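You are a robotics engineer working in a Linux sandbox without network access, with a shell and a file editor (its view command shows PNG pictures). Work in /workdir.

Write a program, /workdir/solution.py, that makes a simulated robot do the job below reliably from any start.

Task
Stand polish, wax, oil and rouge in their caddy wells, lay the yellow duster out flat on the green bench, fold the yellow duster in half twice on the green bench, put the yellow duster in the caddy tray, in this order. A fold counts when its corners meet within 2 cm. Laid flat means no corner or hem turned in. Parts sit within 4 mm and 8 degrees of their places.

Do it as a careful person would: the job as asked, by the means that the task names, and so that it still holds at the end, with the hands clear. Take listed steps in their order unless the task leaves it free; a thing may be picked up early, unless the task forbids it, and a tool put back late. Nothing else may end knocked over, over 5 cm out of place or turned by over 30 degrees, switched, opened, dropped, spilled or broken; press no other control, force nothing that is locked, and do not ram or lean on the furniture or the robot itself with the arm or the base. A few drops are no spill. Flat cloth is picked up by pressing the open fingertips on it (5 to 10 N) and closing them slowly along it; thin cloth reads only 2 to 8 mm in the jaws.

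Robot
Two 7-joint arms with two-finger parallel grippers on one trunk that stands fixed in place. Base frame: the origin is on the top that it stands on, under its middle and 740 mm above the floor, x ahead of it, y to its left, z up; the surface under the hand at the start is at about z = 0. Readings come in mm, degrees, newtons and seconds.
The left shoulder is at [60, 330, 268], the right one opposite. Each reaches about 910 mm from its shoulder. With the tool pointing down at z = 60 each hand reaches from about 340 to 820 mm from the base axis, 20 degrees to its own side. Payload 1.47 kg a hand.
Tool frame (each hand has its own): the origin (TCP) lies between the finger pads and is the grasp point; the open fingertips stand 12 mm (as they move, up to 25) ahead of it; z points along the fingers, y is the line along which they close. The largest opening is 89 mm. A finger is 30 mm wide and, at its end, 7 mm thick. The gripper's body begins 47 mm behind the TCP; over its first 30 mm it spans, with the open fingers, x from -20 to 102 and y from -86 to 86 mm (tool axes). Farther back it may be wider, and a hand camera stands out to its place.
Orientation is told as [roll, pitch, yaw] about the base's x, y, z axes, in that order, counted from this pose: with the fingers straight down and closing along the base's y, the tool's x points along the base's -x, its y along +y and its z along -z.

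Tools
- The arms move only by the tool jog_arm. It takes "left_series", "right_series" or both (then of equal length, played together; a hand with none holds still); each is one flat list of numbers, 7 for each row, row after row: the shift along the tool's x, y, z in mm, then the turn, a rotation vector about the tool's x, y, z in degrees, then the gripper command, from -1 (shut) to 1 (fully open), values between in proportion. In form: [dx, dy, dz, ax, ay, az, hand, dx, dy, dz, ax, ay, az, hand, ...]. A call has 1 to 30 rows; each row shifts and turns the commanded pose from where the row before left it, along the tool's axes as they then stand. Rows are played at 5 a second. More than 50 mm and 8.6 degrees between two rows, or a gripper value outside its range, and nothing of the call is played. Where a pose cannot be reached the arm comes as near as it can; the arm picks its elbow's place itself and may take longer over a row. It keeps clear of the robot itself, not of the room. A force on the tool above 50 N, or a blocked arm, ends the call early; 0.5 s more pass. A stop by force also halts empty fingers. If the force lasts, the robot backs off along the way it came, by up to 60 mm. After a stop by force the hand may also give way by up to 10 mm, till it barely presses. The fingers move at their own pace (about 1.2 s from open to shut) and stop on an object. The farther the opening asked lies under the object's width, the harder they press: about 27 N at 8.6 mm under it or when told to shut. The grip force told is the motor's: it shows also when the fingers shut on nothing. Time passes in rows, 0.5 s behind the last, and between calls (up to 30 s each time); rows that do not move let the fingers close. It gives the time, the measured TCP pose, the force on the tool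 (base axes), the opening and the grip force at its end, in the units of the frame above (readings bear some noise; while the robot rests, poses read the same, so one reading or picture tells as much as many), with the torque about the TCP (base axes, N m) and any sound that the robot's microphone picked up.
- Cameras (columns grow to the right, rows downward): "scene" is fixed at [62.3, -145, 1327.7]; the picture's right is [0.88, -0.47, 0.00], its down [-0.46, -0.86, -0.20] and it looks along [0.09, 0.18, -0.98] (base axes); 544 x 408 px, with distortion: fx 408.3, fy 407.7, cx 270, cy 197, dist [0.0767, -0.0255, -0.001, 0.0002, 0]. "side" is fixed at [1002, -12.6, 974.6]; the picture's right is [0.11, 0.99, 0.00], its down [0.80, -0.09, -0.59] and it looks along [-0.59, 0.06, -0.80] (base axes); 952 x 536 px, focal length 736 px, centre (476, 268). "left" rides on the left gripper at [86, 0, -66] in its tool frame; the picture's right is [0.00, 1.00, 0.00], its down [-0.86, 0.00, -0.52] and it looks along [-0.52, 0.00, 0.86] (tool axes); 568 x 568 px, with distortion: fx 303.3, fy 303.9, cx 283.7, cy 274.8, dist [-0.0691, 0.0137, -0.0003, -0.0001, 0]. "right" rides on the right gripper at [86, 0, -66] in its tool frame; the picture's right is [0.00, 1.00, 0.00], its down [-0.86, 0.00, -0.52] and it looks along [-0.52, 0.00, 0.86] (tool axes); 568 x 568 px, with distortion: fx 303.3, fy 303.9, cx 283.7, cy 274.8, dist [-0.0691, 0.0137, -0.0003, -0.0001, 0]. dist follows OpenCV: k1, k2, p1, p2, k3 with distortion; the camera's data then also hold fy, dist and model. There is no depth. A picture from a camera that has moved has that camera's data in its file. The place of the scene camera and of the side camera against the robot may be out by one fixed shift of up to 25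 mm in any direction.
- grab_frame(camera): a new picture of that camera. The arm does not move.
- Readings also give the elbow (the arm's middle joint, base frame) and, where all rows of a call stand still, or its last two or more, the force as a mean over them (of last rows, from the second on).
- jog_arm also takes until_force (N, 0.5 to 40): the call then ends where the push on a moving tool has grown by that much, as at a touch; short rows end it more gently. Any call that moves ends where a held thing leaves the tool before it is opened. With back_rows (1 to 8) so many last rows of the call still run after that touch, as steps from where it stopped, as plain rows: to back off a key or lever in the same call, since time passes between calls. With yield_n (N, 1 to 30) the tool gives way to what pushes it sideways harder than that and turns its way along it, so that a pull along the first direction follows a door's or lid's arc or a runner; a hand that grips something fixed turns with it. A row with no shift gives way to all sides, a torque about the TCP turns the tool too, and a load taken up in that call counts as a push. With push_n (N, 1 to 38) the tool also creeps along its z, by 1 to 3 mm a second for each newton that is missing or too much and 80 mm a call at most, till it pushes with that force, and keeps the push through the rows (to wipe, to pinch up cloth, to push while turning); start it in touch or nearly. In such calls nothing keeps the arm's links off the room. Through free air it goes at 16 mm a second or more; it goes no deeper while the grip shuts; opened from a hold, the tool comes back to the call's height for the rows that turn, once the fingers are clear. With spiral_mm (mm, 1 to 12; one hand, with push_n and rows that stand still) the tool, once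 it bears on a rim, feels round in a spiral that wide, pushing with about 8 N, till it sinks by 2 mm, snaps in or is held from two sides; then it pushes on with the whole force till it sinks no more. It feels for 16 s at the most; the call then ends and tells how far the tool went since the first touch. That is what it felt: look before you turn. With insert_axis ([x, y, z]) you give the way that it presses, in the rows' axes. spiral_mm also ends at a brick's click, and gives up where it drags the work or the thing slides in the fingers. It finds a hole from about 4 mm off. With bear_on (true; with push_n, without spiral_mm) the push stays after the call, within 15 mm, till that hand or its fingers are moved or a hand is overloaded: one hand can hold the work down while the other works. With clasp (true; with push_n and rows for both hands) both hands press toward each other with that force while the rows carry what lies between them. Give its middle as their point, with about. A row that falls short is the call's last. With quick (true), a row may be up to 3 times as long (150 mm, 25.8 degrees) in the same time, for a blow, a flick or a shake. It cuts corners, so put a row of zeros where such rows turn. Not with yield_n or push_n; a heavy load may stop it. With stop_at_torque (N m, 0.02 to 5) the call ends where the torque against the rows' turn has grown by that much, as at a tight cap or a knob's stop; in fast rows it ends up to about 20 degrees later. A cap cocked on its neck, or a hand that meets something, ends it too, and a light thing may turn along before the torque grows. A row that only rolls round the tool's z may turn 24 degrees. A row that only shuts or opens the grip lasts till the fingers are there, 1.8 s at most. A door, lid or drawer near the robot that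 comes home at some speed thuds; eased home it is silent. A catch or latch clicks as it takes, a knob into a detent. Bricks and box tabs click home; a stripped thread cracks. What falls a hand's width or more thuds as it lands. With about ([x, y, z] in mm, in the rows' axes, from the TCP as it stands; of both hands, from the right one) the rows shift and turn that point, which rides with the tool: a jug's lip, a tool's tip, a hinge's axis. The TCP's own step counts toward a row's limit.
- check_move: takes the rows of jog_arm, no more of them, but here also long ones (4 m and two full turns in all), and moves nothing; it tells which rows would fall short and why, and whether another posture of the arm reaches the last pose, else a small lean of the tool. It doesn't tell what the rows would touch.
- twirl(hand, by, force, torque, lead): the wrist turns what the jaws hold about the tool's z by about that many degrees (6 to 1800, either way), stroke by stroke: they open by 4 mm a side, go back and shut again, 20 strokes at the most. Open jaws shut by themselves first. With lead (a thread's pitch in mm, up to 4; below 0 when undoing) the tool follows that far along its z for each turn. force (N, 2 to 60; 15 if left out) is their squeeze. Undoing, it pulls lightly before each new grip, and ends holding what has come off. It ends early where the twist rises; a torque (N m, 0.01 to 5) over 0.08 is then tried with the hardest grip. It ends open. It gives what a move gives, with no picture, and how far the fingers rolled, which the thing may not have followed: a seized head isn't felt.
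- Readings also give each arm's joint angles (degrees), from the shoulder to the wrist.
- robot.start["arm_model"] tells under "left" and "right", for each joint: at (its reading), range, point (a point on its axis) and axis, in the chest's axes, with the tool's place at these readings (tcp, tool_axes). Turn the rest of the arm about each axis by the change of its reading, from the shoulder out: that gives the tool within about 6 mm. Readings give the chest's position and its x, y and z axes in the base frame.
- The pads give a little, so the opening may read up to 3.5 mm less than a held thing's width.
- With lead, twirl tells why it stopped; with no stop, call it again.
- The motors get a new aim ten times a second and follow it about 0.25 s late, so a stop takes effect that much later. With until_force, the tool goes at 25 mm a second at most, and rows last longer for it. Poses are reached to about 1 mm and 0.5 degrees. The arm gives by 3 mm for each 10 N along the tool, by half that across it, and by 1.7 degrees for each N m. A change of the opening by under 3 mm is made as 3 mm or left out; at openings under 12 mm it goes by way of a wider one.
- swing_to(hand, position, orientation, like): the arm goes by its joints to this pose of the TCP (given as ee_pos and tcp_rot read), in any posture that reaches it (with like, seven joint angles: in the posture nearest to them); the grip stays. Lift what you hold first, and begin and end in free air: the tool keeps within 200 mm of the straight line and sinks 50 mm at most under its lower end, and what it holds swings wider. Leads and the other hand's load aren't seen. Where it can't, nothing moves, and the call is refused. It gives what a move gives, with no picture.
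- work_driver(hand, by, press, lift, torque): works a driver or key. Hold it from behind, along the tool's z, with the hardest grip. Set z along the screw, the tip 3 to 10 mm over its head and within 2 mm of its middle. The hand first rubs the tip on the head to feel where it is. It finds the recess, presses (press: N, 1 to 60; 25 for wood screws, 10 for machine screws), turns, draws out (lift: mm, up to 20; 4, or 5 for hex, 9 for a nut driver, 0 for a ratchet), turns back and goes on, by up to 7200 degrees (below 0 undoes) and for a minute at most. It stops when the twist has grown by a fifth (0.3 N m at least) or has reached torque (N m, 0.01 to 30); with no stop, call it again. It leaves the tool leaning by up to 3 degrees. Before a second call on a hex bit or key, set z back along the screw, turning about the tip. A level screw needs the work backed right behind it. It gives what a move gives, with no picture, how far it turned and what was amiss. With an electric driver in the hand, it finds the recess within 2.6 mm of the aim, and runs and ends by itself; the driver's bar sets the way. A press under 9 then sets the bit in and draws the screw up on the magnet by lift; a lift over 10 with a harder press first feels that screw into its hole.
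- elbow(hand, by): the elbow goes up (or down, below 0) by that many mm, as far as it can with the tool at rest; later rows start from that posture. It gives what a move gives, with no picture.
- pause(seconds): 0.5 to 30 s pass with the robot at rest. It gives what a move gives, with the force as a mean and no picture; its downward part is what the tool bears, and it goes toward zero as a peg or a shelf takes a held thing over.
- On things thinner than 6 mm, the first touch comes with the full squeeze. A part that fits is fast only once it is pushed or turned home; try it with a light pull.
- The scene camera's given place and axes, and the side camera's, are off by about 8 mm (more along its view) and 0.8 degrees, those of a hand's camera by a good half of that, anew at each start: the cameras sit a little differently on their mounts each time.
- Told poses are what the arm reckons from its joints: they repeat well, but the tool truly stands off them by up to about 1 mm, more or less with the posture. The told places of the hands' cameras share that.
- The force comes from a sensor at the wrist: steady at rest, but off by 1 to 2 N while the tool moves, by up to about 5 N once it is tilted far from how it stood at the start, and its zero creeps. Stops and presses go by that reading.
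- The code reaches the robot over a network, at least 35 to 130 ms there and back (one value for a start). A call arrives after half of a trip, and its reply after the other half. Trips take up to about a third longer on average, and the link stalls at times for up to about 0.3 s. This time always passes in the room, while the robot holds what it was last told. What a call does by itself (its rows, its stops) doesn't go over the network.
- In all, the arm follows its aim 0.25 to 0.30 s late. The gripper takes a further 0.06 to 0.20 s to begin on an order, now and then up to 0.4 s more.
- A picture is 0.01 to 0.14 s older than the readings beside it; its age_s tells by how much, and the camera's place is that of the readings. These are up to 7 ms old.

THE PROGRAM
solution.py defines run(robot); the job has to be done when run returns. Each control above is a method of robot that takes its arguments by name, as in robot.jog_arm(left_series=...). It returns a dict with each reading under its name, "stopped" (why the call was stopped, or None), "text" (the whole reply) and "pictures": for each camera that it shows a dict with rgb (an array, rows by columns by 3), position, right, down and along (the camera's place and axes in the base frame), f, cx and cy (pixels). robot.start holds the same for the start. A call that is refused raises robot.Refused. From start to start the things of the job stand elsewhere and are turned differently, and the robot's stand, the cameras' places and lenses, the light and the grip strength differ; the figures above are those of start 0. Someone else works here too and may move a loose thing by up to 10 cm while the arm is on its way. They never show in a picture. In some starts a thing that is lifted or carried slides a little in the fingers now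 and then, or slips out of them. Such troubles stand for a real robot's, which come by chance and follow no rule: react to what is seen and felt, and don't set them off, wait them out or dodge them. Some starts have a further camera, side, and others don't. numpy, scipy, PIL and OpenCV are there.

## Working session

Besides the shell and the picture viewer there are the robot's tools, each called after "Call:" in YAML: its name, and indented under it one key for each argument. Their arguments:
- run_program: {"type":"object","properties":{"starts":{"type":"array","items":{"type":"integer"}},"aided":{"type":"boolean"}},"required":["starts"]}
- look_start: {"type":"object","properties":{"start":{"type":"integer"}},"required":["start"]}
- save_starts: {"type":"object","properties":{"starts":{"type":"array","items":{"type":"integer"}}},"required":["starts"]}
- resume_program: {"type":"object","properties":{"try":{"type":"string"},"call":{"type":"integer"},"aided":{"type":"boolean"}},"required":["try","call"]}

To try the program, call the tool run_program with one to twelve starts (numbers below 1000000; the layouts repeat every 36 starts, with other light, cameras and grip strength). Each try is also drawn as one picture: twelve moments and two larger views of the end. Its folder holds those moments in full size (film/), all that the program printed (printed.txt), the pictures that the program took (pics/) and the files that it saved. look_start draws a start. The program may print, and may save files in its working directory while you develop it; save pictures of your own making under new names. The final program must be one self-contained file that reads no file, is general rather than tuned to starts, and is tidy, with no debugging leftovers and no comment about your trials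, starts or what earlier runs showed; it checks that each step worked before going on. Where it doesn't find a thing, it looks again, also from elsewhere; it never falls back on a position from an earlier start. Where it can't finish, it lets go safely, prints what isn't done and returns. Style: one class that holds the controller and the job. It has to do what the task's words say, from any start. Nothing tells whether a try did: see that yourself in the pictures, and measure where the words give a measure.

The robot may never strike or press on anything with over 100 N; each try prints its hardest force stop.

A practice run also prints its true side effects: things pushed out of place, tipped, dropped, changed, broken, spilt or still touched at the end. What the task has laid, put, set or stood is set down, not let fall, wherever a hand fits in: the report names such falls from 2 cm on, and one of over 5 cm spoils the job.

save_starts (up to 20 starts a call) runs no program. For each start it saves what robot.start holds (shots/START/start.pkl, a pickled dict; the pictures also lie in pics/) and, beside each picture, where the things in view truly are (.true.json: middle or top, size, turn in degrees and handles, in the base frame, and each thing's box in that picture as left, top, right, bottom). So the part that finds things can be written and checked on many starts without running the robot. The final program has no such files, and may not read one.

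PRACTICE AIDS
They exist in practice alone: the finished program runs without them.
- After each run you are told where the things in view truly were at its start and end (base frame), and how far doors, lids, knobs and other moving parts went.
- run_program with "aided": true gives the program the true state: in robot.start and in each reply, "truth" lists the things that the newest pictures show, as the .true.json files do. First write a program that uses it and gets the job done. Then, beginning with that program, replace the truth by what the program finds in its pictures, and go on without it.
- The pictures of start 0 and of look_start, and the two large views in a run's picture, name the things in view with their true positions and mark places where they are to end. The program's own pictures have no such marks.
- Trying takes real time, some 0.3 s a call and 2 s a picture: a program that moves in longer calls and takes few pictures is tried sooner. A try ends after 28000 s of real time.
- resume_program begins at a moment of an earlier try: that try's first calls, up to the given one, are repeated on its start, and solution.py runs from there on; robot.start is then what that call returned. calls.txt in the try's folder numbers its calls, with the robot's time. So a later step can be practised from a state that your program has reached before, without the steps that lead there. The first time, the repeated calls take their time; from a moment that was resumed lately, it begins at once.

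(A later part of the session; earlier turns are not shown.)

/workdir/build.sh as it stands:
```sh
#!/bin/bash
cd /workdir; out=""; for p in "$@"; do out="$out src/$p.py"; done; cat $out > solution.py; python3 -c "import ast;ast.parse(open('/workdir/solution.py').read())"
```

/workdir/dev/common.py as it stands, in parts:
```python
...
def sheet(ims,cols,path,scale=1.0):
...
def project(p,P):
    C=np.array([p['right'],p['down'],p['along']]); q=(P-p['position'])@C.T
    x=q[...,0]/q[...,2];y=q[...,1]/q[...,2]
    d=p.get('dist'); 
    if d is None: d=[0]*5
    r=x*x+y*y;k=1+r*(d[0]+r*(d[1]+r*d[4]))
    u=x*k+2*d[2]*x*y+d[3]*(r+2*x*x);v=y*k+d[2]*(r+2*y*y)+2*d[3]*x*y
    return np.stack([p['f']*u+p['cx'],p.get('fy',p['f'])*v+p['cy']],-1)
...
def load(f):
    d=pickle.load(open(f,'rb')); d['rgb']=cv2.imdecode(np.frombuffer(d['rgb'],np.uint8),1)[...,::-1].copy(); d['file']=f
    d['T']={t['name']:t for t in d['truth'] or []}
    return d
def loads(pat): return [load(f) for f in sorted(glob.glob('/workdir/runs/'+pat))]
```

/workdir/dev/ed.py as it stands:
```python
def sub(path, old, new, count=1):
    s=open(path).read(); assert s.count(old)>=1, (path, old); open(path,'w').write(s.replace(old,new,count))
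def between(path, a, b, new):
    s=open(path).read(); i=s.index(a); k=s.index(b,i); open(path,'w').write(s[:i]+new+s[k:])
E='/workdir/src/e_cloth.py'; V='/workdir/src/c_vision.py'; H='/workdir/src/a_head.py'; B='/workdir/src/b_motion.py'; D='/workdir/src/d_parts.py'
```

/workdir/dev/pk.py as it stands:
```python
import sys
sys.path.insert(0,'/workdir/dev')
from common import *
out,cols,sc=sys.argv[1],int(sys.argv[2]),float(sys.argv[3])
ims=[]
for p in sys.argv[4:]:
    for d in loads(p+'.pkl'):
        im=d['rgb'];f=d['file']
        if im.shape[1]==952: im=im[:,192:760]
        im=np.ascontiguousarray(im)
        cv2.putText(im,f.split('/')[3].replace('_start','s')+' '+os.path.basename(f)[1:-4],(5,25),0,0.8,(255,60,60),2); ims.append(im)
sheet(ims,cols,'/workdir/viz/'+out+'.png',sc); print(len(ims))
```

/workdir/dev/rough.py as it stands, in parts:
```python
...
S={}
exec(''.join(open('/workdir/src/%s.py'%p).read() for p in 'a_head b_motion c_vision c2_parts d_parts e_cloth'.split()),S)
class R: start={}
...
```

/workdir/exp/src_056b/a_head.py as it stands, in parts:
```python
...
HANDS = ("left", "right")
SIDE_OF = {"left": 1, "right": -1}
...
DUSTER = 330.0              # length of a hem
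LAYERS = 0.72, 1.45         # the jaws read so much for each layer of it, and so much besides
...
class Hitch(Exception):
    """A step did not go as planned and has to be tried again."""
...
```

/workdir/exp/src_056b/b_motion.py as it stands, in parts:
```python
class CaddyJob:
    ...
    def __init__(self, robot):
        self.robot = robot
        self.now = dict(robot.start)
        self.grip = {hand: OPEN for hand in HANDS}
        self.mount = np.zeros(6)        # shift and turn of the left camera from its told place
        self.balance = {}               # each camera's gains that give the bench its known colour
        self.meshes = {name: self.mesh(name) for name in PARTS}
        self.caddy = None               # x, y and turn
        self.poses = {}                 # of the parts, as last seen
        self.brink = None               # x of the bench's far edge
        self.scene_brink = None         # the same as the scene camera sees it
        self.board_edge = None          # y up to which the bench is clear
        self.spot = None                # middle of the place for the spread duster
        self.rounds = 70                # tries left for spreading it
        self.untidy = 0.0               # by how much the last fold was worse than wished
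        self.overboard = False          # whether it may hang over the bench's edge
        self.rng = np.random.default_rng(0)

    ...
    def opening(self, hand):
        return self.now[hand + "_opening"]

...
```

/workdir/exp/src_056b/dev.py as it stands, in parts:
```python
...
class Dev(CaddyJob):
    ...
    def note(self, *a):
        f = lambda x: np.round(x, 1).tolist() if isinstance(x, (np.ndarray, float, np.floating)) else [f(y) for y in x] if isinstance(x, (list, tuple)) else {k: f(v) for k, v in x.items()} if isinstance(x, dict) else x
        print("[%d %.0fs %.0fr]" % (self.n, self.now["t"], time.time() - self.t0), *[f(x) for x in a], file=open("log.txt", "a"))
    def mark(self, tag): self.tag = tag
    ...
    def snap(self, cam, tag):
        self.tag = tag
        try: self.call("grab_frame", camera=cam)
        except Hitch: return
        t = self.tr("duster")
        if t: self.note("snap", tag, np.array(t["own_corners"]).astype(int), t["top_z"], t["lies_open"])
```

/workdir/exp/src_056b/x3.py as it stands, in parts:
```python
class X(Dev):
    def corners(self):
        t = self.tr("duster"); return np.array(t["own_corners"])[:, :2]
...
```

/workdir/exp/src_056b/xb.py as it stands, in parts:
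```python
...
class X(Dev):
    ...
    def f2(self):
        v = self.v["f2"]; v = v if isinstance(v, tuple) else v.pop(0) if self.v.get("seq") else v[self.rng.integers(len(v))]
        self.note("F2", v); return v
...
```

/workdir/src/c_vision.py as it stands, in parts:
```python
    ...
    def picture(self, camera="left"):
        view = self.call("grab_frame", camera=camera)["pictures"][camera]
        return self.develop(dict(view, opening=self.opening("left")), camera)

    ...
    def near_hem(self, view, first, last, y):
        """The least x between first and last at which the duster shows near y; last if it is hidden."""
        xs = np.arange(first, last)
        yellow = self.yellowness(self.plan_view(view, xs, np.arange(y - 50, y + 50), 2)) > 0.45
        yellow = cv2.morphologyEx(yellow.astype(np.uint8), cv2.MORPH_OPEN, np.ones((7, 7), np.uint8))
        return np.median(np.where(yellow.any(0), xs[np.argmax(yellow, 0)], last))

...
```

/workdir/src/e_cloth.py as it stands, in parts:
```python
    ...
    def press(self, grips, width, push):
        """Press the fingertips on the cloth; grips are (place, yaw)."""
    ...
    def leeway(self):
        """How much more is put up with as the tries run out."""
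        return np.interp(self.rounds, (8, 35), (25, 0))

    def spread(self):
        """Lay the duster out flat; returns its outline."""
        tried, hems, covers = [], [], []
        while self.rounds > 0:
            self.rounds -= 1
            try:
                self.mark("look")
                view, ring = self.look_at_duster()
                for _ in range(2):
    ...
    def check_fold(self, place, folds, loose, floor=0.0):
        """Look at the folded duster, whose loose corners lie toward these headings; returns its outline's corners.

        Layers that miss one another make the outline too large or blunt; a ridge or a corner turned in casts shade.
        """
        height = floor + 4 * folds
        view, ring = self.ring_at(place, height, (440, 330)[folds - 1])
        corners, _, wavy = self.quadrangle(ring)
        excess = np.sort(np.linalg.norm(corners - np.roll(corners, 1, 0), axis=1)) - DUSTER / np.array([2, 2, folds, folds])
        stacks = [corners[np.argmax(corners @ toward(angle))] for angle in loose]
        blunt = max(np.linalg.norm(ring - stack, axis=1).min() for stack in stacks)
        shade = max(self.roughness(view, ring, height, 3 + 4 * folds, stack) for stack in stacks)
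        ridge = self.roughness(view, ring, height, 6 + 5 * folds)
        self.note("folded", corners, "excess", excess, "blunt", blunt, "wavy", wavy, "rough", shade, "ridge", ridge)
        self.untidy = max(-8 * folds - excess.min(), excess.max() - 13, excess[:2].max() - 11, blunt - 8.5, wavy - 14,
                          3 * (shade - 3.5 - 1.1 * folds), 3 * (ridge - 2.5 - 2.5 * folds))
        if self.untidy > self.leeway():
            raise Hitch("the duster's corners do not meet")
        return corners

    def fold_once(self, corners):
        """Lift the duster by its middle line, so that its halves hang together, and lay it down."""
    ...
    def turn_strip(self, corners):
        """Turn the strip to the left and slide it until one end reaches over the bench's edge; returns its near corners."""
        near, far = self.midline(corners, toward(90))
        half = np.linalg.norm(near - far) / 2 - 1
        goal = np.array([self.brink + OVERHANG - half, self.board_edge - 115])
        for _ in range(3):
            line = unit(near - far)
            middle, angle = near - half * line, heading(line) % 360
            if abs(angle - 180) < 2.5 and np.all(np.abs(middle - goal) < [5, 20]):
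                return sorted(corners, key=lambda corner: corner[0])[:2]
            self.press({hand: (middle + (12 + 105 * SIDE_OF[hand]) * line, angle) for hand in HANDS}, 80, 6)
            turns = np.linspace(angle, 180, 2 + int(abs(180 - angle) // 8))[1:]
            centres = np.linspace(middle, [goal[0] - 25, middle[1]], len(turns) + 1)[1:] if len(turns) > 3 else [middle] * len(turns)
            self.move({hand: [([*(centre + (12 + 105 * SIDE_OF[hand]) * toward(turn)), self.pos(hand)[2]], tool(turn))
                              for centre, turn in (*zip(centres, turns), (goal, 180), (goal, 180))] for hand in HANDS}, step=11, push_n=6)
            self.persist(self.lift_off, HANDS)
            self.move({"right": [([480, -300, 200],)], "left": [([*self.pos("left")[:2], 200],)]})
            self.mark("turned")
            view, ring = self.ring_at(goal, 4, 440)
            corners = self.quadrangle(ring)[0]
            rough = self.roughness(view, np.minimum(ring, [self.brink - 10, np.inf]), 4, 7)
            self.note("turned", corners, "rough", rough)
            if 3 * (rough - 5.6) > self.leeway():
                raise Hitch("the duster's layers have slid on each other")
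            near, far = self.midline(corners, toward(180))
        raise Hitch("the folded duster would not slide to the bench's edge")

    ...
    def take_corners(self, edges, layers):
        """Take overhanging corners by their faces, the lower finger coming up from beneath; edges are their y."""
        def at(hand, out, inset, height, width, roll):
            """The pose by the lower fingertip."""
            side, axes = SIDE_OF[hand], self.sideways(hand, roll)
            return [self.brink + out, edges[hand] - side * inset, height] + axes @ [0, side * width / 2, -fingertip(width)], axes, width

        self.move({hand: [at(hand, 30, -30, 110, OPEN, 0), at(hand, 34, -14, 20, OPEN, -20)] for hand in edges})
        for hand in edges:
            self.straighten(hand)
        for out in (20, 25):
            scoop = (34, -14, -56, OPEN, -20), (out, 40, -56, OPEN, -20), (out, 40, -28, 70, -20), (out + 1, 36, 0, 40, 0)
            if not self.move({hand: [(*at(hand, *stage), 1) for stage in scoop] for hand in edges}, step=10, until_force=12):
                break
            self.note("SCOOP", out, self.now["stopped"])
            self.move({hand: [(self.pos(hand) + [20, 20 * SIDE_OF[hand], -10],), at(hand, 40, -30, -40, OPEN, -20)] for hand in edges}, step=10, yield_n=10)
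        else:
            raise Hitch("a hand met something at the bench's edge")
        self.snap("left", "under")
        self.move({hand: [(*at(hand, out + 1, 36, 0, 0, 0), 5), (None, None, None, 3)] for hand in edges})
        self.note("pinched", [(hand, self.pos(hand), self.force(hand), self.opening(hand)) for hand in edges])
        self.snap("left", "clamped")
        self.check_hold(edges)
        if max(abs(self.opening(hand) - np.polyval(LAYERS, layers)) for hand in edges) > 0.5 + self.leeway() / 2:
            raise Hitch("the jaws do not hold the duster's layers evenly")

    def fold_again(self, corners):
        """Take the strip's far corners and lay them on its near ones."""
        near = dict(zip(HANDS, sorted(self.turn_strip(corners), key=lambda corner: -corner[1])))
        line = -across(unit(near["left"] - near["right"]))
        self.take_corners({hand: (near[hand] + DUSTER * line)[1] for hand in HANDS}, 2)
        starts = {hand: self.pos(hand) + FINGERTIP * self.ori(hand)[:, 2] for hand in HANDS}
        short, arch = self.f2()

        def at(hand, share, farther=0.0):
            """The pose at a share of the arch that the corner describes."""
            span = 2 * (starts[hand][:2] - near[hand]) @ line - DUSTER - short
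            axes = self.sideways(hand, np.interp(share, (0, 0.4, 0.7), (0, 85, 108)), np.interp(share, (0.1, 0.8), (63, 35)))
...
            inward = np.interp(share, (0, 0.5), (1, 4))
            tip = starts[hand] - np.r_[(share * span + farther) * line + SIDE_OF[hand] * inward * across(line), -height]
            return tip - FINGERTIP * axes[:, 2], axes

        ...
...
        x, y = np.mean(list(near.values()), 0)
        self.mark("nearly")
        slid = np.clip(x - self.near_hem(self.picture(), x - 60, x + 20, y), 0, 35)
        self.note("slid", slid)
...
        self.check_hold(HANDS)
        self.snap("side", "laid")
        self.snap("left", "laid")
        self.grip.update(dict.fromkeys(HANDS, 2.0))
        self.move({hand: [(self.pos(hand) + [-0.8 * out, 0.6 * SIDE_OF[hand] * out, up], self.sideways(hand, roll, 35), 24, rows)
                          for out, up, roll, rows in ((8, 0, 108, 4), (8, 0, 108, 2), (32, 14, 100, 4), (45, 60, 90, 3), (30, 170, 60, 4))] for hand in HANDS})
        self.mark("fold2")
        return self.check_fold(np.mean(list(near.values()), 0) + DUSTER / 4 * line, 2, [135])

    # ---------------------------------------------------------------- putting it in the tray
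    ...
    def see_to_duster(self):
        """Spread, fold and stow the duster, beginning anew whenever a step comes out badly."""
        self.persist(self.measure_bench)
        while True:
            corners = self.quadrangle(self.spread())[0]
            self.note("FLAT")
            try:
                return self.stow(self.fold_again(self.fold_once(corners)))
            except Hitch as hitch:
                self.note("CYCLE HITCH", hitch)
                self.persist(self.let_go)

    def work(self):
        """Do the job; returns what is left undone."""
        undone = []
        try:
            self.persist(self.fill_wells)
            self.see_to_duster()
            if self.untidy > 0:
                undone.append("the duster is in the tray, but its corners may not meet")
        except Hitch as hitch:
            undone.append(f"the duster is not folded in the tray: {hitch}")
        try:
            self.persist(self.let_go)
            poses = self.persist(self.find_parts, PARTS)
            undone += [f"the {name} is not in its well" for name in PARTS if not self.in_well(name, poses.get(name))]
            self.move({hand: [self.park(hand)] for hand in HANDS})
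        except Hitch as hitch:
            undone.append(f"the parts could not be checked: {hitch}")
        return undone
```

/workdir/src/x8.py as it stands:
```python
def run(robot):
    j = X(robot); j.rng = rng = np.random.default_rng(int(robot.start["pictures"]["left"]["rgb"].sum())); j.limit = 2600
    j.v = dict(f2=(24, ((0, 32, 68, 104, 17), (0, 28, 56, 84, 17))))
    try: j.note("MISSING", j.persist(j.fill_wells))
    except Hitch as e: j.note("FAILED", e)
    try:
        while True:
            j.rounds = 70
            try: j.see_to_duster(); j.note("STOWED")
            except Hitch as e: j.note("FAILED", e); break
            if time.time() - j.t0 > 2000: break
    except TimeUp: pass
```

View /workdir/viz/n2.png

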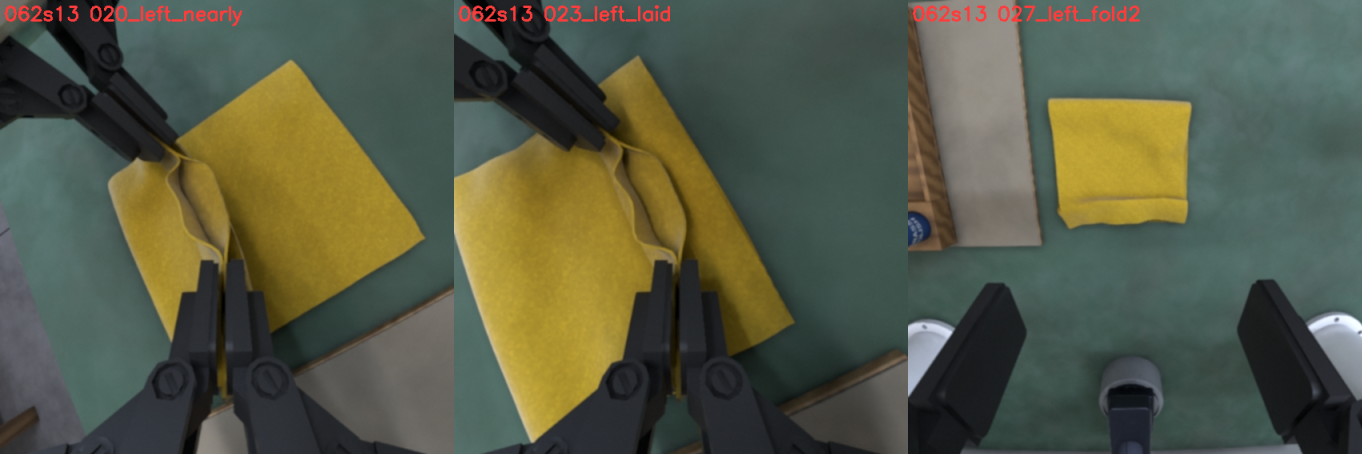

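```bash
cd /workdir && cat > dev/shape.py <<'E'
import sys; sys.path[:0]=['/workdir/dev']
from common import *
import re
for r in sys.argv[1:]:
    print(r)
    for f in sorted(glob.glob(f'/workdir/runs/{r}/p*.pkl')):
        m=re.search(r'(left_clamped|side_over|left_nearly|left_laid|left_fold2)',f)
        if not m: continue
        d=load(f); T=d['T'].get('yellow duster')
        if not T: continue
        c=np.array(T['own_corners']); n=c[np.argsort(c[:,2] if 'fold2' not in f else c[:,0])[:2]][:,0].mean()
        if n>400: continue
        if m[1]=='left_clamped' and r==sys.argv[1]: print(T)
        print('  ',m[1].ljust(13),'near %.0f'%n,'centre',np.array(T['centre'])[[0,2]]-[n,0],'size',T.get('size'),'top',T['top_z'],'hem',(c[np.argsort(c[:,2])[2:]].mean(0)[[0,2]]-[n,0]).round())
E
python3 dev/shape.py 053_start13 055_start13 056_start83 056_start91 056_start84 056_start82 058_start13 059_start13 061_start13 062_start13
python3 - <<'E'
import sys; sys.path[:0]=['/workdir/dev']
from common import *
ims=[]
for r in ('053_start13','055_start13','062_start13'):
  for t in ('over','laid'):
    d=loads(r+'/p*side_%s.pkl'%t)[0]; u=project(d,np.array([430.,0,50])).astype(int); ims.append(d['rgb'][u[1]-90:u[1]+90,u[0]-110:u[0]+110])
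sheet(ims,2,'/workdir/viz/n2.png',2.4)
E
```

```text
053_start13
{'name': 'yellow duster', 'centre': [473.0, 10.0, 3.0], 'corners': [[638.0, -74.0, 20.0], [638.0, 85.0, 24.0], [305.0, 87.0, 1.0], [306.0, -80.0, 1.0]], 'top_z': 24.0, 'own_corners': [[638.0, 85.0, 24.0], [307.0, 86.0, 3.0], [305.0, 87.0, 1.0], [636.0, 83.0, 21.0]], 'lies_open': 0.52}
   left_clamped  near 306 centre [167.   3.] size None top 24.0 hem [331.  22.]
   side_over     near 306 centre [131.5  28. ] size None top 137.0 hem [170. 137.]
   left_laid     near 304 centre [81.  7.] size None top 59.0 hem [34. 58.]
   left_fold2    near 304 centre [79.5  4. ] size None top 17.0 hem [2. 8.]
055_start13
   left_clamped  near 294 centre [168.   3.] size None top 26.0 hem [332.  25.]
   side_over     near 281 centre [137.  28.] size None top 141.0 hem [187. 141.]
   left_laid     near 278 centre [82.5  6. ] size None top 56.0 hem [40. 56.]
   left_fold2    near 278 centre [81.  4.] size None top 19.0 hem [6. 8.]
056_start83
   left_clamped  near 294 centre [167.5   2. ] size None top 25.0 hem [332.  24.]
   side_over     near 284 centre [136.  27.] size None top 137.0 hem [182. 136.]
   left_laid     near 280 centre [83.5  6. ] size None top 58.0 hem [40. 57.]
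   left_fold2    near 280 centre [81.5  4. ] size None top 19.0 hem [6. 5.]
056_start91
   left_clamped  near 298 centre [165.   3.] size None top 24.0 hem [332.  23.]
   side_over     near 289 centre [133.  27.] size None top 138.0 hem [179. 138.]
   left_laid     near 278 centre [84.5  6. ] size None top 58.0 hem [43. 58.]
   left_fold2    near 278 centre [83.  4.] size None top 18.0 hem [9. 6.]
056_start84
   left_clamped  near 296 centre [166.   3.] size None top 21.0 hem [332.  20.]
   side_over     near 296 centre [124.5  28. ] size None top 137.0 hem [170. 136.]
   left_laid     near 288 centre [70.5  7. ] size None top 54.0 hem [31. 54.]
   left_fold2    near 283 centre [73.  5.] size None top 26.0 hem [ 4. 22.]
056_start82
   left_clamped  near 292 centre [168.5   3. ] size None top 23.0 hem [330.  22.]
   side_over     near 292 centre [126.5  28. ] size None top 135.0 hem [172. 134.]
   left_laid     near 276 centre [73.5  7. ] size None top 56.0 hem [42. 56.]
   left_fold2    near 260 centre [83.5  5. ] size None top 21.0 hem [7. 3.]
058_start13
   left_clamped  near 293 centre [167.   3.] size None top 23.0 hem [332.  22.]
   side_over     near 292 centre [129.5  30. ] size None top 142.0 hem [180. 142.]
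   left_nearly   near 292 centre [93.5 20. ] size None top 110.0 hem [ 90. 110.]
   left_laid     near 288 centre [67.5  7. ] size None top 58.0 hem [34. 58.]
   left_fold2    near 258 centre [91.5  4. ] size None top 18.0 hem [16.  4.]
059_start13
   left_clamped  near 293 centre [167.   3.] size None top 25.0 hem [331.  24.]
   side_over     near 292 centre [133.5  33. ] size None top 147.0 hem [196. 146.]
   left_nearly   near 292 centre [104.5  22. ] size None top 111.0 hem [113. 110.]
   left_laid     near 291 centre [82.  7.] size None top 59.0 hem [60. 58.]
   left_fold2    near 291 centre [78.  6.] size None top 21.0 hem [4. 6.]
061_start13
   left_clamped  near 292 centre [167.   3.] size None top 24.0 hem [332.  24.]
   side_over     near 292 centre [132.  32.] size None top 140.0 hem [196. 140.]
   left_nearly   near 292 centre [105.  21.] size None top 104.0 hem [114. 104.]
   left_laid     near 257 centre [84.  6.] size None top 56.0 hem [64. 56.]
   left_fold2    near 257 centre [80.  5.] size None top 22.0 hem [12.  8.]
062_start13
   left_clamped  near 293 centre [167.   3.] size None top 24.0 hem [332.  23.]
   side_over     near 293 centre [128.  26.] size None top 132.0 hem [174. 132.]
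   left_nearly   near 293 centre [109.  20.] size None top 110.0 hem [124. 110.]
   left_laid     near 286 centre [72.  7.] size None top 57.0 hem [42. 57.]
   left_fold2    near 274 centre [80.  6.] size None top 22.0 hem [6. 4.]
```

View /workdir/viz/n2.png

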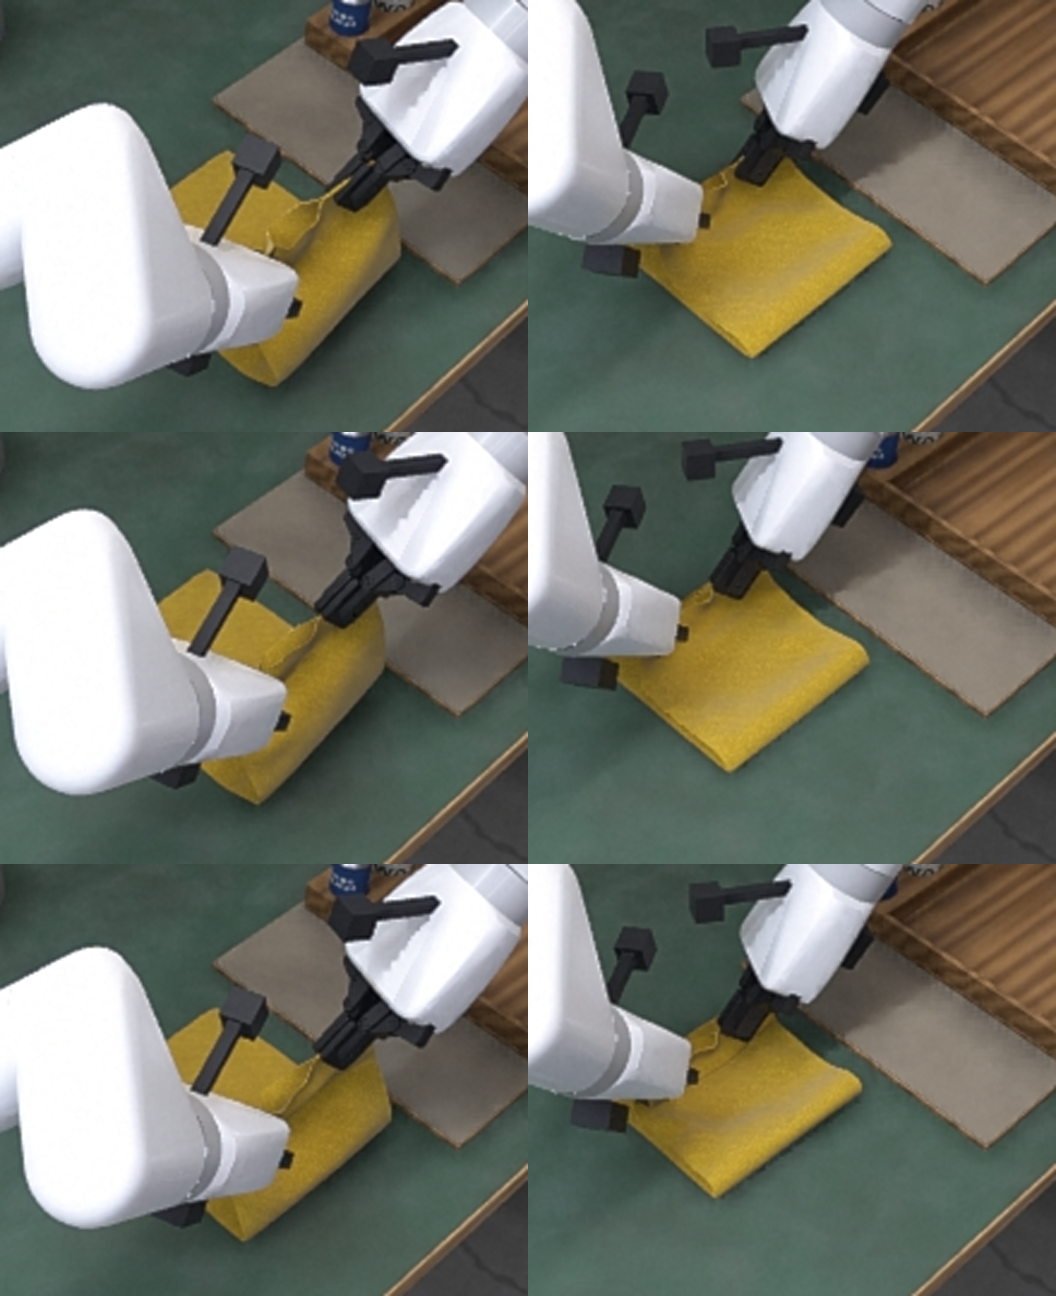

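```bash
cd /workdir && cat > /tmp/e3.py <<'E'
import sys,re; sys.path[:0]=['/workdir/dev']
from ed import *
sub(E,'np.interp(share, (0, 0.4, 0.7), (0, 85, 108))','np.interp(share, (0, 0.05, 0.2, 0.45, 0.8, 1), rolls)')
sub(E,'short, arch = self.f2()','short, arch, rolls = self.f2()')
for f in ('x8','xr'): sub('/workdir/src/%s.py'%f,'(0, 28, 56, 84, 17)))','(0, 28, 56, 84, 17)), (0, 25, 80, 125, 125, 108))')
E
python3 /tmp/e3.py; ./build.sh a_head b_motion c_vision c2_parts d_parts e_cloth dev xb xs xr && echo 'stop=1' > exp/queue.txt; grep -E "^(17|19|21) " runs/062_start13/moves.txt | cut -c1-400
```

```text
17 471.4 jog_arm None ([462.8, 59.9, 120.5], [65.1, 21.6, -52.3, 125.0, 71.2, 69.8, -140.3], [156.0, 222.2, 528.9], 2.9, [0.2, -4.5, -1.4]) ([463.5, -55.9, 101.3], [28.1, 16.9, -11.0, 125.5, 63.0, 57.3, -138.1], [183.1, -275.0, 533.3], 2.9, [-0.5, 4.1, 1.7])
19 473.1 jog_arm None ([412.9, 57.8, 97.0], [73.6, 12.9, -51.8, 135.4, 66.5, 54.8, -149.9], [126.9, 248.9, 545.9], 2.9, [0.1, -4.4, -0.9]) ([413.0, -53.2, 82.5], [32.1, 10.5, -8.0, 135.9, 62.4, 46.4, -148.7], [152.0, -281.1, 547.0], 2.9, [0.0, 4.5, 2.0])
21 475.1 jog_arm None ([324.1, 55.2, 43.3], [80.1, 7.0, -45.2, 150.1, 77.1, 38.6, -155.9], [109.0, 265.0, 553.9], 2.9, [0.7, -3.4, 1.1]) ([324.2, -53.2, 41.3], [37.3, 5.5, -1.9, 150.1, 74.4, 34.2, -154.9], [125.0, -282.8, 555.0], 2.9, [0.4, 3.9, 1.8])
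```

Call:
resume_program:
  try: "025_start13"
  call: 184
  aided: true

```text
start 13: the program ran to its end; ended at 488 s after 27 calls; force stops 0; side effects: none; picture: runs/063_start13/film.png
truly, at the start (base frame, mm): small oil bottle middle [512.0, 170.0, 53.0], turned 90.0 degrees; brass polish bottle middle [366.0, 156.0, 57.0], turned -159.0 degrees; wax tin middle [533.0, 103.0, 30.0], turned -108.0 degrees; red rouge bar middle [438.0, 134.0, 44.0], turned -45.0 degrees; yellow duster middle [378.0, -71.0, 21.0], its own corners [[414.0, -21.0, 2.0], [493.0, -63.0, 1.0], [342.0, -51.0, 44.0], [289.0, -4.0, 1.0]], 22% lying open; green bench top [200.0, 195.0, 0.0], turned -90.0 degrees; caddy tray top [429.0, 351.0, 14.0], turned 90.0 degrees; oak polishing caddy middle [400.0, 351.0, 25.0], turned 90.0 degrees; polishing board middle [400.0, 295.0, 5.0], turned 90.0 degrees
truly, at the end (base frame, mm): small oil bottle middle [291.0, 381.0, 58.0], turned -166.0 degrees; brass polish bottle middle [290.0, 266.0, 62.0], turned -9.0 degrees; wax tin middle [292.0, 328.0, 39.0], turned 55.0 degrees; red rouge bar middle [292.0, 436.0, 49.0], turned 90.0 degrees; yellow duster middle [370.0, 9.0, 4.0], its own corners [[291.0, 88.0, 5.0], [289.0, 86.0, 3.0], [286.0, 87.0, 1.0], [294.0, 86.0, 9.0]], 27% lying open; green bench top [200.0, 195.0, 0.0], turned -90.0 degrees; caddy tray top [429.0, 351.0, 14.0], turned 90.0 degrees; polishing board middle [400.0, 295.0, 5.0], turned 90.0 degrees; oak polishing caddy middle [400.0, 351.0, 25.0], turned 90.0 degrees
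```

```bash
cd /workdir; cut -c1-220 runs/063_start13/log.txt; python3 dev/shape.py 063_start13 | tail -5; tail -9 runs/063_start13/moves.txt | cut -c1-400; python3 dev/pk.py n2 3 0.8 '063_start13/p*nearly*' '063_start13/p*left_laid*' '063_start13/p*fold2*'
```

```text
[0 430s 0r] VARIANT {'f2': [24, [[0, 32, 68, 104, 17], [0, 28, 56, 84, 17]], [0, 25, 80, 125, 125, 108]], 'stop': 1}
[11 454s 94r] TRUE turned [[624, 88, -12], [294, 86, 3], [291, 87, 1], [621, 87, -13]] 6.0 51.0 max 333.3
[11 454s 94r] turned [[290.5, -79.9], [617.9, -79.1], [613.1, 87.6], [291.5, 86.3]] rough 2.5
[14 467s 130r] snap under [[626, 85, 22], [294, 86, 3], [291, 87, 1], [624, 85, 20]] 22.0 0.5
[15 470s 144r] pinched [['left', [622.2, 66.3, 15.6], [0.2, -2.6, 5.2], 2.9], ['right', [622.4, -65.1, 12.9], [-1.0, 2.6, 4.0], 2.9]]
[16 470s 146r] snap clamped [[626, 84, 25], [294, 86, 3], [291, 87, 1], [624, 84, 23]] 25.0 0.5
[16 470s 146r] F2 [24, [[0, 32, 68, 104, 17], [0, 28, 56, 84, 17]], [0, 25, 80, 125, 125, 108]]
[18 475s 184r] snap over [[469, 76, 133], [292, 85, 3], [290, 86, 1], [467, 73, 134]] 134.0 0.3
[20 476s 194r] TRUE nearly [[419, 72, 111], [292, 85, 3], [290, 86, 1], [417, 69, 111]] 111.0 31.0 max 170.1
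[20 476s 194r] slid 0.0
[22 478s 210r] snap laid [[329, 71, 57], [289, 86, 3], [287, 87, 1], [328, 67, 58]] 58.0 0.3
[23 478s 212r] snap laid [[329, 71, 57], [289, 86, 3], [287, 87, 1], [328, 67, 58]] 58.0 0.3
[27 488s 239r] TRUE fold2 [[291, 88, 5], [289, 86, 3], [286, 87, 1], [294, 86, 9]] 18.0 27.0 max 11.4
[27 488s 239r] folded [[288.0, -79.6], [451.0, -77.6], [451.0, 96.2], [288.5, 88.0]] excess [-2.3, -2.0, 2.6, 8.8] blunt 2.8 wavy 4.2 rough 2.0999999046325684 ridge 3.0999999046325684
   left_clamped  near 292 centre [167.5   3. ] size None top 25.0 hem [332.  24.]
   side_over     near 291 centre [136.  25.] size None top 134.0 hem [177. 134.]
   left_nearly   near 291 centre [120.  18.] size None top 111.0 hem [127. 111.]
   left_laid     near 288 centre [84.  6.] size None top 58.0 hem [40. 58.]
   left_fold2    near 288 centre [82.5  4. ] size None top 18.0 hem [5. 7.]
12 458.2 jog_arm None ([642.5, 87.6, 64.7], [26.5, 62.5, -38.0, 74.7, 89.2, 99.2, -25.4], [324.1, 233.8, 367.1], 88.9, [0.5, 0.0, -0.2]) ([641.4, -83.1, 62.8], [12.9, 56.9, -13.9, 75.0, 72.4, 86.6, -24.2], [329.0, -281.0, 384.9], 88.9, [-1.0, 0.0, 1.0])
13 467.1 jog_arm None ([620.2, 59.0, 27.3], [30.7, 63.8, -37.1, 79.4, 92.1, 96.1, -49.0], [318.2, 214.0, 360.0], 39.6, [0.4, 0.2, -0.1]) ([619.3, -57.8, 28.1], [14.5, 57.0, -10.8, 80.2, 73.1, 80.9, -47.5], [328.0, -270.9, 384.0], 40.3, [-0.5, 0.3, 1.1])
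15 469.6 jog_arm None ([622.2, 66.3, 15.6], [28.9, 65.8, -36.2, 77.7, 92.2, 96.5, -49.9], [324.3, 220.0, 350.0], 2.9, [0.2, -2.6, 5.2]) ([622.4, -65.1, 12.9], [13.1, 59.9, -10.3, 77.8, 73.0, 81.7, -48.1], [334.1, -276.1, 370.1], 2.9, [-1.0, 2.6, 4.0])
17 474.7 jog_arm None ([463.1, 60.0, 121.0], [67.7, 22.3, -55.0, 125.1, 71.6, 70.0, -170.2], [153.0, 216.9, 528.2], 2.9, [0.4, -3.0, -1.3]) ([462.9, -55.7, 101.1], [23.7, 16.6, -6.3, 125.8, 62.4, 56.3, -167.6], [184.9, -281.1, 534.0], 2.9, [-0.6, 3.3, 1.9])
19 476.3 jog_arm None ([413.1, 57.2, 96.8], [77.0, 14.3, -55.7, 135.3, 68.1, 56.4, -167.9], [125.1, 241.0, 545.1], 2.9, [0.3, -3.0, -0.6]) ([413.0, -53.1, 81.0], [28.2, 10.5, -3.9, 136.0, 61.8, 45.5, -165.3], [153.8, -283.1, 546.9], 2.9, [-0.6, 3.2, 1.3])
21 478.5 jog_arm None ([324.5, 56.4, 43.1], [87.8, 8.3, -53.3, 150.0, 77.6, 40.3, -156.3], [105.0, 257.9, 552.9], 2.9, [0.5, -4.6, 0.4]) ([322.6, -51.4, 39.6], [34.2, 5.7, 2.0, 150.2, 74.8, 33.2, -154.9], [126.0, -283.1, 554.0], 2.9, [0.1, 5.0, 1.5])
24 483.3 jog_arm None ([300.4, 74.0, 212.3], [54.2, -31.9, -23.3, 154.1, 28.4, 48.4, -59.8], [9.9, 435.0, 542.0], 24.5, [0.4, 0.2, -0.1]) ([299.7, -70.5, 209.5], [25.5, -28.6, 3.9, 152.9, 44.8, 55.6, -71.6], [-27.0, -366.9, 550.0], 24.5, [-0.4, -0.1, 0.4])
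25 487.2 jog_arm None ([309.3, -9.8, 251.6], [28.4, -18.6, 28.9, 132.8, -5.1, 55.0, 59.2], [4.1, 331.0, 560.0], 88.9, [0.0, 0.3, 0.0]) ([372.2, -428.8, 259.2], [-15.6, -28.9, -1.6, 138.7, -0.9, 70.5, -17.1], [-32.1, -305.9, 550.1], 88.9, [-0.3, 0.1, -0.1])
26 488.2 elbow None ([309.3, -9.8, 251.6], [28.4, -18.6, 28.9, 132.8, -5.0, 55.0, 59.2], [4.1, 331.0, 560.0], 88.9, [0.0, 0.4, 0.0]) ([372.2, -428.8, 259.2], [-15.6, -28.9, -1.6, 138.7, -0.9, 70.5, -17.1], [-32.1, -305.9, 550.1], 88.9, [-0.1, 0.0, -0.1])
3
```

View /workdir/viz/n2.png

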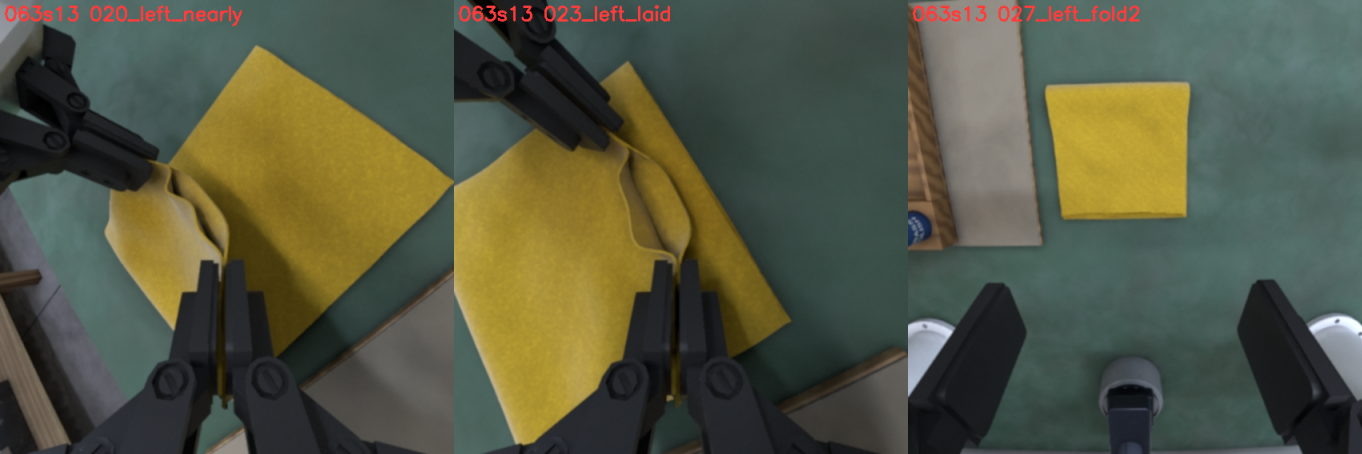

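```bash
cd /workdir && cat > /tmp/e4.py <<'E'
import sys,re; sys.path[:0]=['/workdir/dev']
from ed import *
for f in ('x8','xr'): sub('/workdir/src/%s.py'%f,'(0, 25, 80, 125, 125, 108)','(0, 25, 80, 120, 122, 108)')
sub(E,'''    def spread(self):''','''    def judge(self, fault, complaint):
        """Begin anew over a fault above zero, unless the tries are running out."""
        if fault > self.leeway():
            raise Hitch(complaint)
        self.untidy |= bool(fault > 0)

    def spread(self):''')
between(E,'        self.untidy = max(-8','        return corners\n\n    def fold_once','''        self.judge(max(-8 * folds - excess.min(), excess.max() - 13, excess[:2].max() - 11, blunt - 8.5, wavy - 14,
                       3 * (shade - 3.5 - 1.1 * folds), 3 * (ridge - 2.5 - 2.5 * folds)), "the duster's corners do not meet")
''')
sub(E,'''            if 3 * (rough - 5.6) > self.leeway():
                raise Hitch("the duster's layers have slid on each other")
''','''            self.judge(3 * (rough - 5.6), "the duster's layers have slid on each other")
''')
between(E,'        if max(abs(self.opening(hand) - np.polyval','\n    def fold_again','''        uneven = max(abs(self.opening(hand) - np.polyval(LAYERS, layers)) for hand in edges)
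        self.judge(2 * (uneven - 0.5), "the jaws do not hold the duster's layers evenly")
''')
sub(E,'''        self.snap("left", "laid")
        self.grip.update(dict.fromkeys''','''        self.mark("laid")
        hem = self.near_hem(self.picture(), x - 70, x + 20, y)
        self.grip.update(dict.fromkeys''')
sub(E,'''        return self.check_fold(np.mean(list(near.values()), 0) + DUSTER / 4 * line, 2, [135])
''','''        corners = self.check_fold([hem + DUSTER / 4, y], 2, [135])
        self.note("lower half", np.sort(corners[:, 0])[2:].mean() - hem)
        self.judge(abs(np.sort(corners[:, 0])[2:].mean() - hem - DUSTER / 2) - 11, "the second fold is not in the middle")
        return corners
''')
sub(E,'''            self.note("FLAT")
''','''            self.untidy = False
            self.note("FLAT")
''')
sub(E,'if self.untidy > 0:','if self.untidy:')
sub(B,'self.untidy = 0.0               # by how much the last fold was worse than wished','self.untidy = False             # whether a fault in the folding has been put up with')
sub(E,'''            self.press({hand: (middle + (12 + 105 * SIDE_OF[hand]) * line, angle) for hand in HANDS}, 80, 6)''','''            push = int(self.rng.choice([6, 9]))
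            self.note("push", push)
            self.press({hand: (middle + (12 + 105 * SIDE_OF[hand]) * line, angle) for hand in HANDS}, 80, push)''')
sub(E,'step=11, push_n=6)','step=11, push_n=push)')
E
python3 /tmp/e4.py; ./build.sh a_head b_motion c_vision c2_parts d_parts e_cloth dev xb x8; sed -n '/def turn_strip/,/putting it in the tray/p' src/e_cloth.py
```

```text
    def turn_strip(self, corners):
        """Turn the strip to the left and slide it until one end reaches over the bench's edge; returns its near corners."""
        near, far = self.midline(corners, toward(90))
        half = np.linalg.norm(near - far) / 2 - 1
        goal = np.array([self.brink + OVERHANG - half, self.board_edge - 115])
        for _ in range(3):
            line = unit(near - far)
            middle, angle = near - half * line, heading(line) % 360
            if abs(angle - 180) < 2.5 and np.all(np.abs(middle - goal) < [5, 20]):
                return sorted(corners, key=lambda corner: corner[0])[:2]
            push = int(self.rng.choice([6, 9]))
            self.note("push", push)
            self.press({hand: (middle + (12 + 105 * SIDE_OF[hand]) * line, angle) for hand in HANDS}, 80, push)
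            turns = np.linspace(angle, 180, 2 + int(abs(180 - angle) // 8))[1:]
            centres = np.linspace(middle, [goal[0] - 25, middle[1]], len(turns) + 1)[1:] if len(turns) > 3 else [middle] * len(turns)
            self.move({hand: [([*(centre + (12 + 105 * SIDE_OF[hand]) * toward(turn)), self.pos(hand)[2]], tool(turn))
                              for centre, turn in (*zip(centres, turns), (goal, 180), (goal, 180))] for hand in HANDS}, step=11, push_n=push)
            self.persist(self.lift_off, HANDS)
            self.move({"right": [([480, -300, 200],)], "left": [([*self.pos("left")[:2], 200],)]})
            self.mark("turned")
            view, ring = self.ring_at(goal, 4, 440)
            corners = self.quadrangle(ring)[0]
            rough = self.roughness(view, np.minimum(ring, [self.brink - 10, np.inf]), 4, 7)
            self.note("turned", corners, "rough", rough)
            self.judge(3 * (rough - 5.6), "the duster's layers have slid on each other")
            near, far = self.midline(corners, toward(180))
        raise Hitch("the folded duster would not slide to the bench's edge")

    @staticmethod
    def sideways(hand, roll, tilt=63):
        """The tool pointing toward the other hand's side; roll turns its jaws over toward the robot."""
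        return rot([0, 0, -15 * SIDE_OF[hand]]) @ tool(180 - SIDE_OF[hand] * roll, (0, -SIDE_OF[hand] * tilt))

    def take_corners(self, edges, layers):
        """Take overhanging corners by their faces, the lower finger coming up from beneath; edges are their y."""
        def at(hand, out, inset, height, width, roll):
            """The pose by the lower fingertip."""
            side, axes = SIDE_OF[hand], self.sideways(hand, roll)
            return [self.brink + out, edges[hand] - side * inset, height] + axes @ [0, side * width / 2, -fingertip(width)], axes, width

        self.move({hand: [at(hand, 30, -30, 110, OPEN, 0), at(hand, 34, -14, 20, OPEN, -20)] for hand in edges})
        for hand in edges:
            self.straighten(hand)
        for out in (20, 25):
            scoop = (34, -14, -56, OPEN, -20), (out, 40, -56, OPEN, -20), (out, 40, -28, 70, -20), (out + 1, 36, 0, 40, 0)
            if not self.move({hand: [(*at(hand, *stage), 1) for stage in scoop] for hand in edges}, step=10, until_force=12):
                break
            self.note("SCOOP", out, self.now["stopped"])
            self.move({hand: [(self.pos(hand) + [20, 20 * SIDE_OF[hand], -10],), at(hand, 40, -30, -40, OPEN, -20)] for hand in edges}, step=10, yield_n=10)
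        else:
            raise Hitch("a hand met something at the bench's edge")
        self.snap("left", "under")
        self.move({hand: [(*at(hand, out + 1, 36, 0, 0, 0), 5), (None, None, None, 3)] for hand in edges})
        self.note("pinched", [(hand, self.pos(hand), self.force(hand), self.opening(hand)) for hand in edges])
        self.snap("left", "clamped")
        self.check_hold(edges)
        uneven = max(abs(self.opening(hand) - np.polyval(LAYERS, layers)) for hand in edges)
        self.judge(2 * (uneven - 0.5), "the jaws do not hold the duster's layers evenly")

    def fold_again(self, corners):
        """Take the strip's far corners and lay them on its near ones."""
        near = dict(zip(HANDS, sorted(self.turn_strip(corners), key=lambda corner: -corner[1])))
        line = -across(unit(near["left"] - near["right"]))
        self.take_corners({hand: (near[hand] + DUSTER * line)[1] for hand in HANDS}, 2)
        starts = {hand: self.pos(hand) + FINGERTIP * self.ori(hand)[:, 2] for hand in HANDS}
        short, arch, rolls = self.f2()

        def at(hand, share, farther=0.0):
            """The pose at a share of the arch that the corner describes."""
            span = 2 * (starts[hand][:2] - near[hand]) @ line - DUSTER - short
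            axes = self.sideways(hand, np.interp(share, (0, 0.05, 0.2, 0.45, 0.8, 1), rolls), np.interp(share, (0.1, 0.8), (63, 35)))
            height = np.interp(share, (0, 0.05, 0.2, 0.53, 1), arch[hand == "right"])
            inward = np.interp(share, (0, 0.5), (1, 4))
            tip = starts[hand] - np.r_[(share * span + farther) * line + SIDE_OF[hand] * inward * across(line), -height]
            return tip - FINGERTIP * axes[:, 2], axes

        self.move({hand: [at(hand, share) for share in (0.05, 0.1, 0.2, 0.3, 0.4, 0.53)] for hand in HANDS}, step=18)
        self.snap("side", "over")
        self.move({hand: [at(hand, share) for share in (0.6, 0.7)] for hand in HANDS}, step=18)
        x, y = np.mean(list(near.values()), 0)
        self.mark("nearly")
        slid = np.clip(x - self.near_hem(self.picture(), x - 60, x + 20, y), 0, 35)
        self.note("slid", slid)
        self.move({hand: [at(hand, share, slid) for share in (0.8, 0.9, 1)] for hand in HANDS}, step=18)
        self.check_hold(HANDS)
        self.snap("side", "laid")
        self.mark("laid")
        hem = self.near_hem(self.picture(), x - 70, x + 20, y)
        self.grip.update(dict.fromkeys(HANDS, 2.0))
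        self.move({hand: [(self.pos(hand) + [-0.8 * out, 0.6 * SIDE_OF[hand] * out, up], self.sideways(hand, roll, 35), 24, rows)
                          for out, up, roll, rows in ((8, 0, 108, 4), (8, 0, 108, 2), (32, 14, 100, 4), (45, 60, 90, 3), (30, 170, 60, 4))] for hand in HANDS})
        self.mark("fold2")
        corners = self.check_fold([hem + DUSTER / 4, y], 2, [135])
        self.note("lower half", np.sort(corners[:, 0])[2:].mean() - hem)
        self.judge(abs(np.sort(corners[:, 0])[2:].mean() - hem - DUSTER / 2) - 11, "the second fold is not in the middle")
        return corners

    # ---------------------------------------------------------------- putting it in the tray
```

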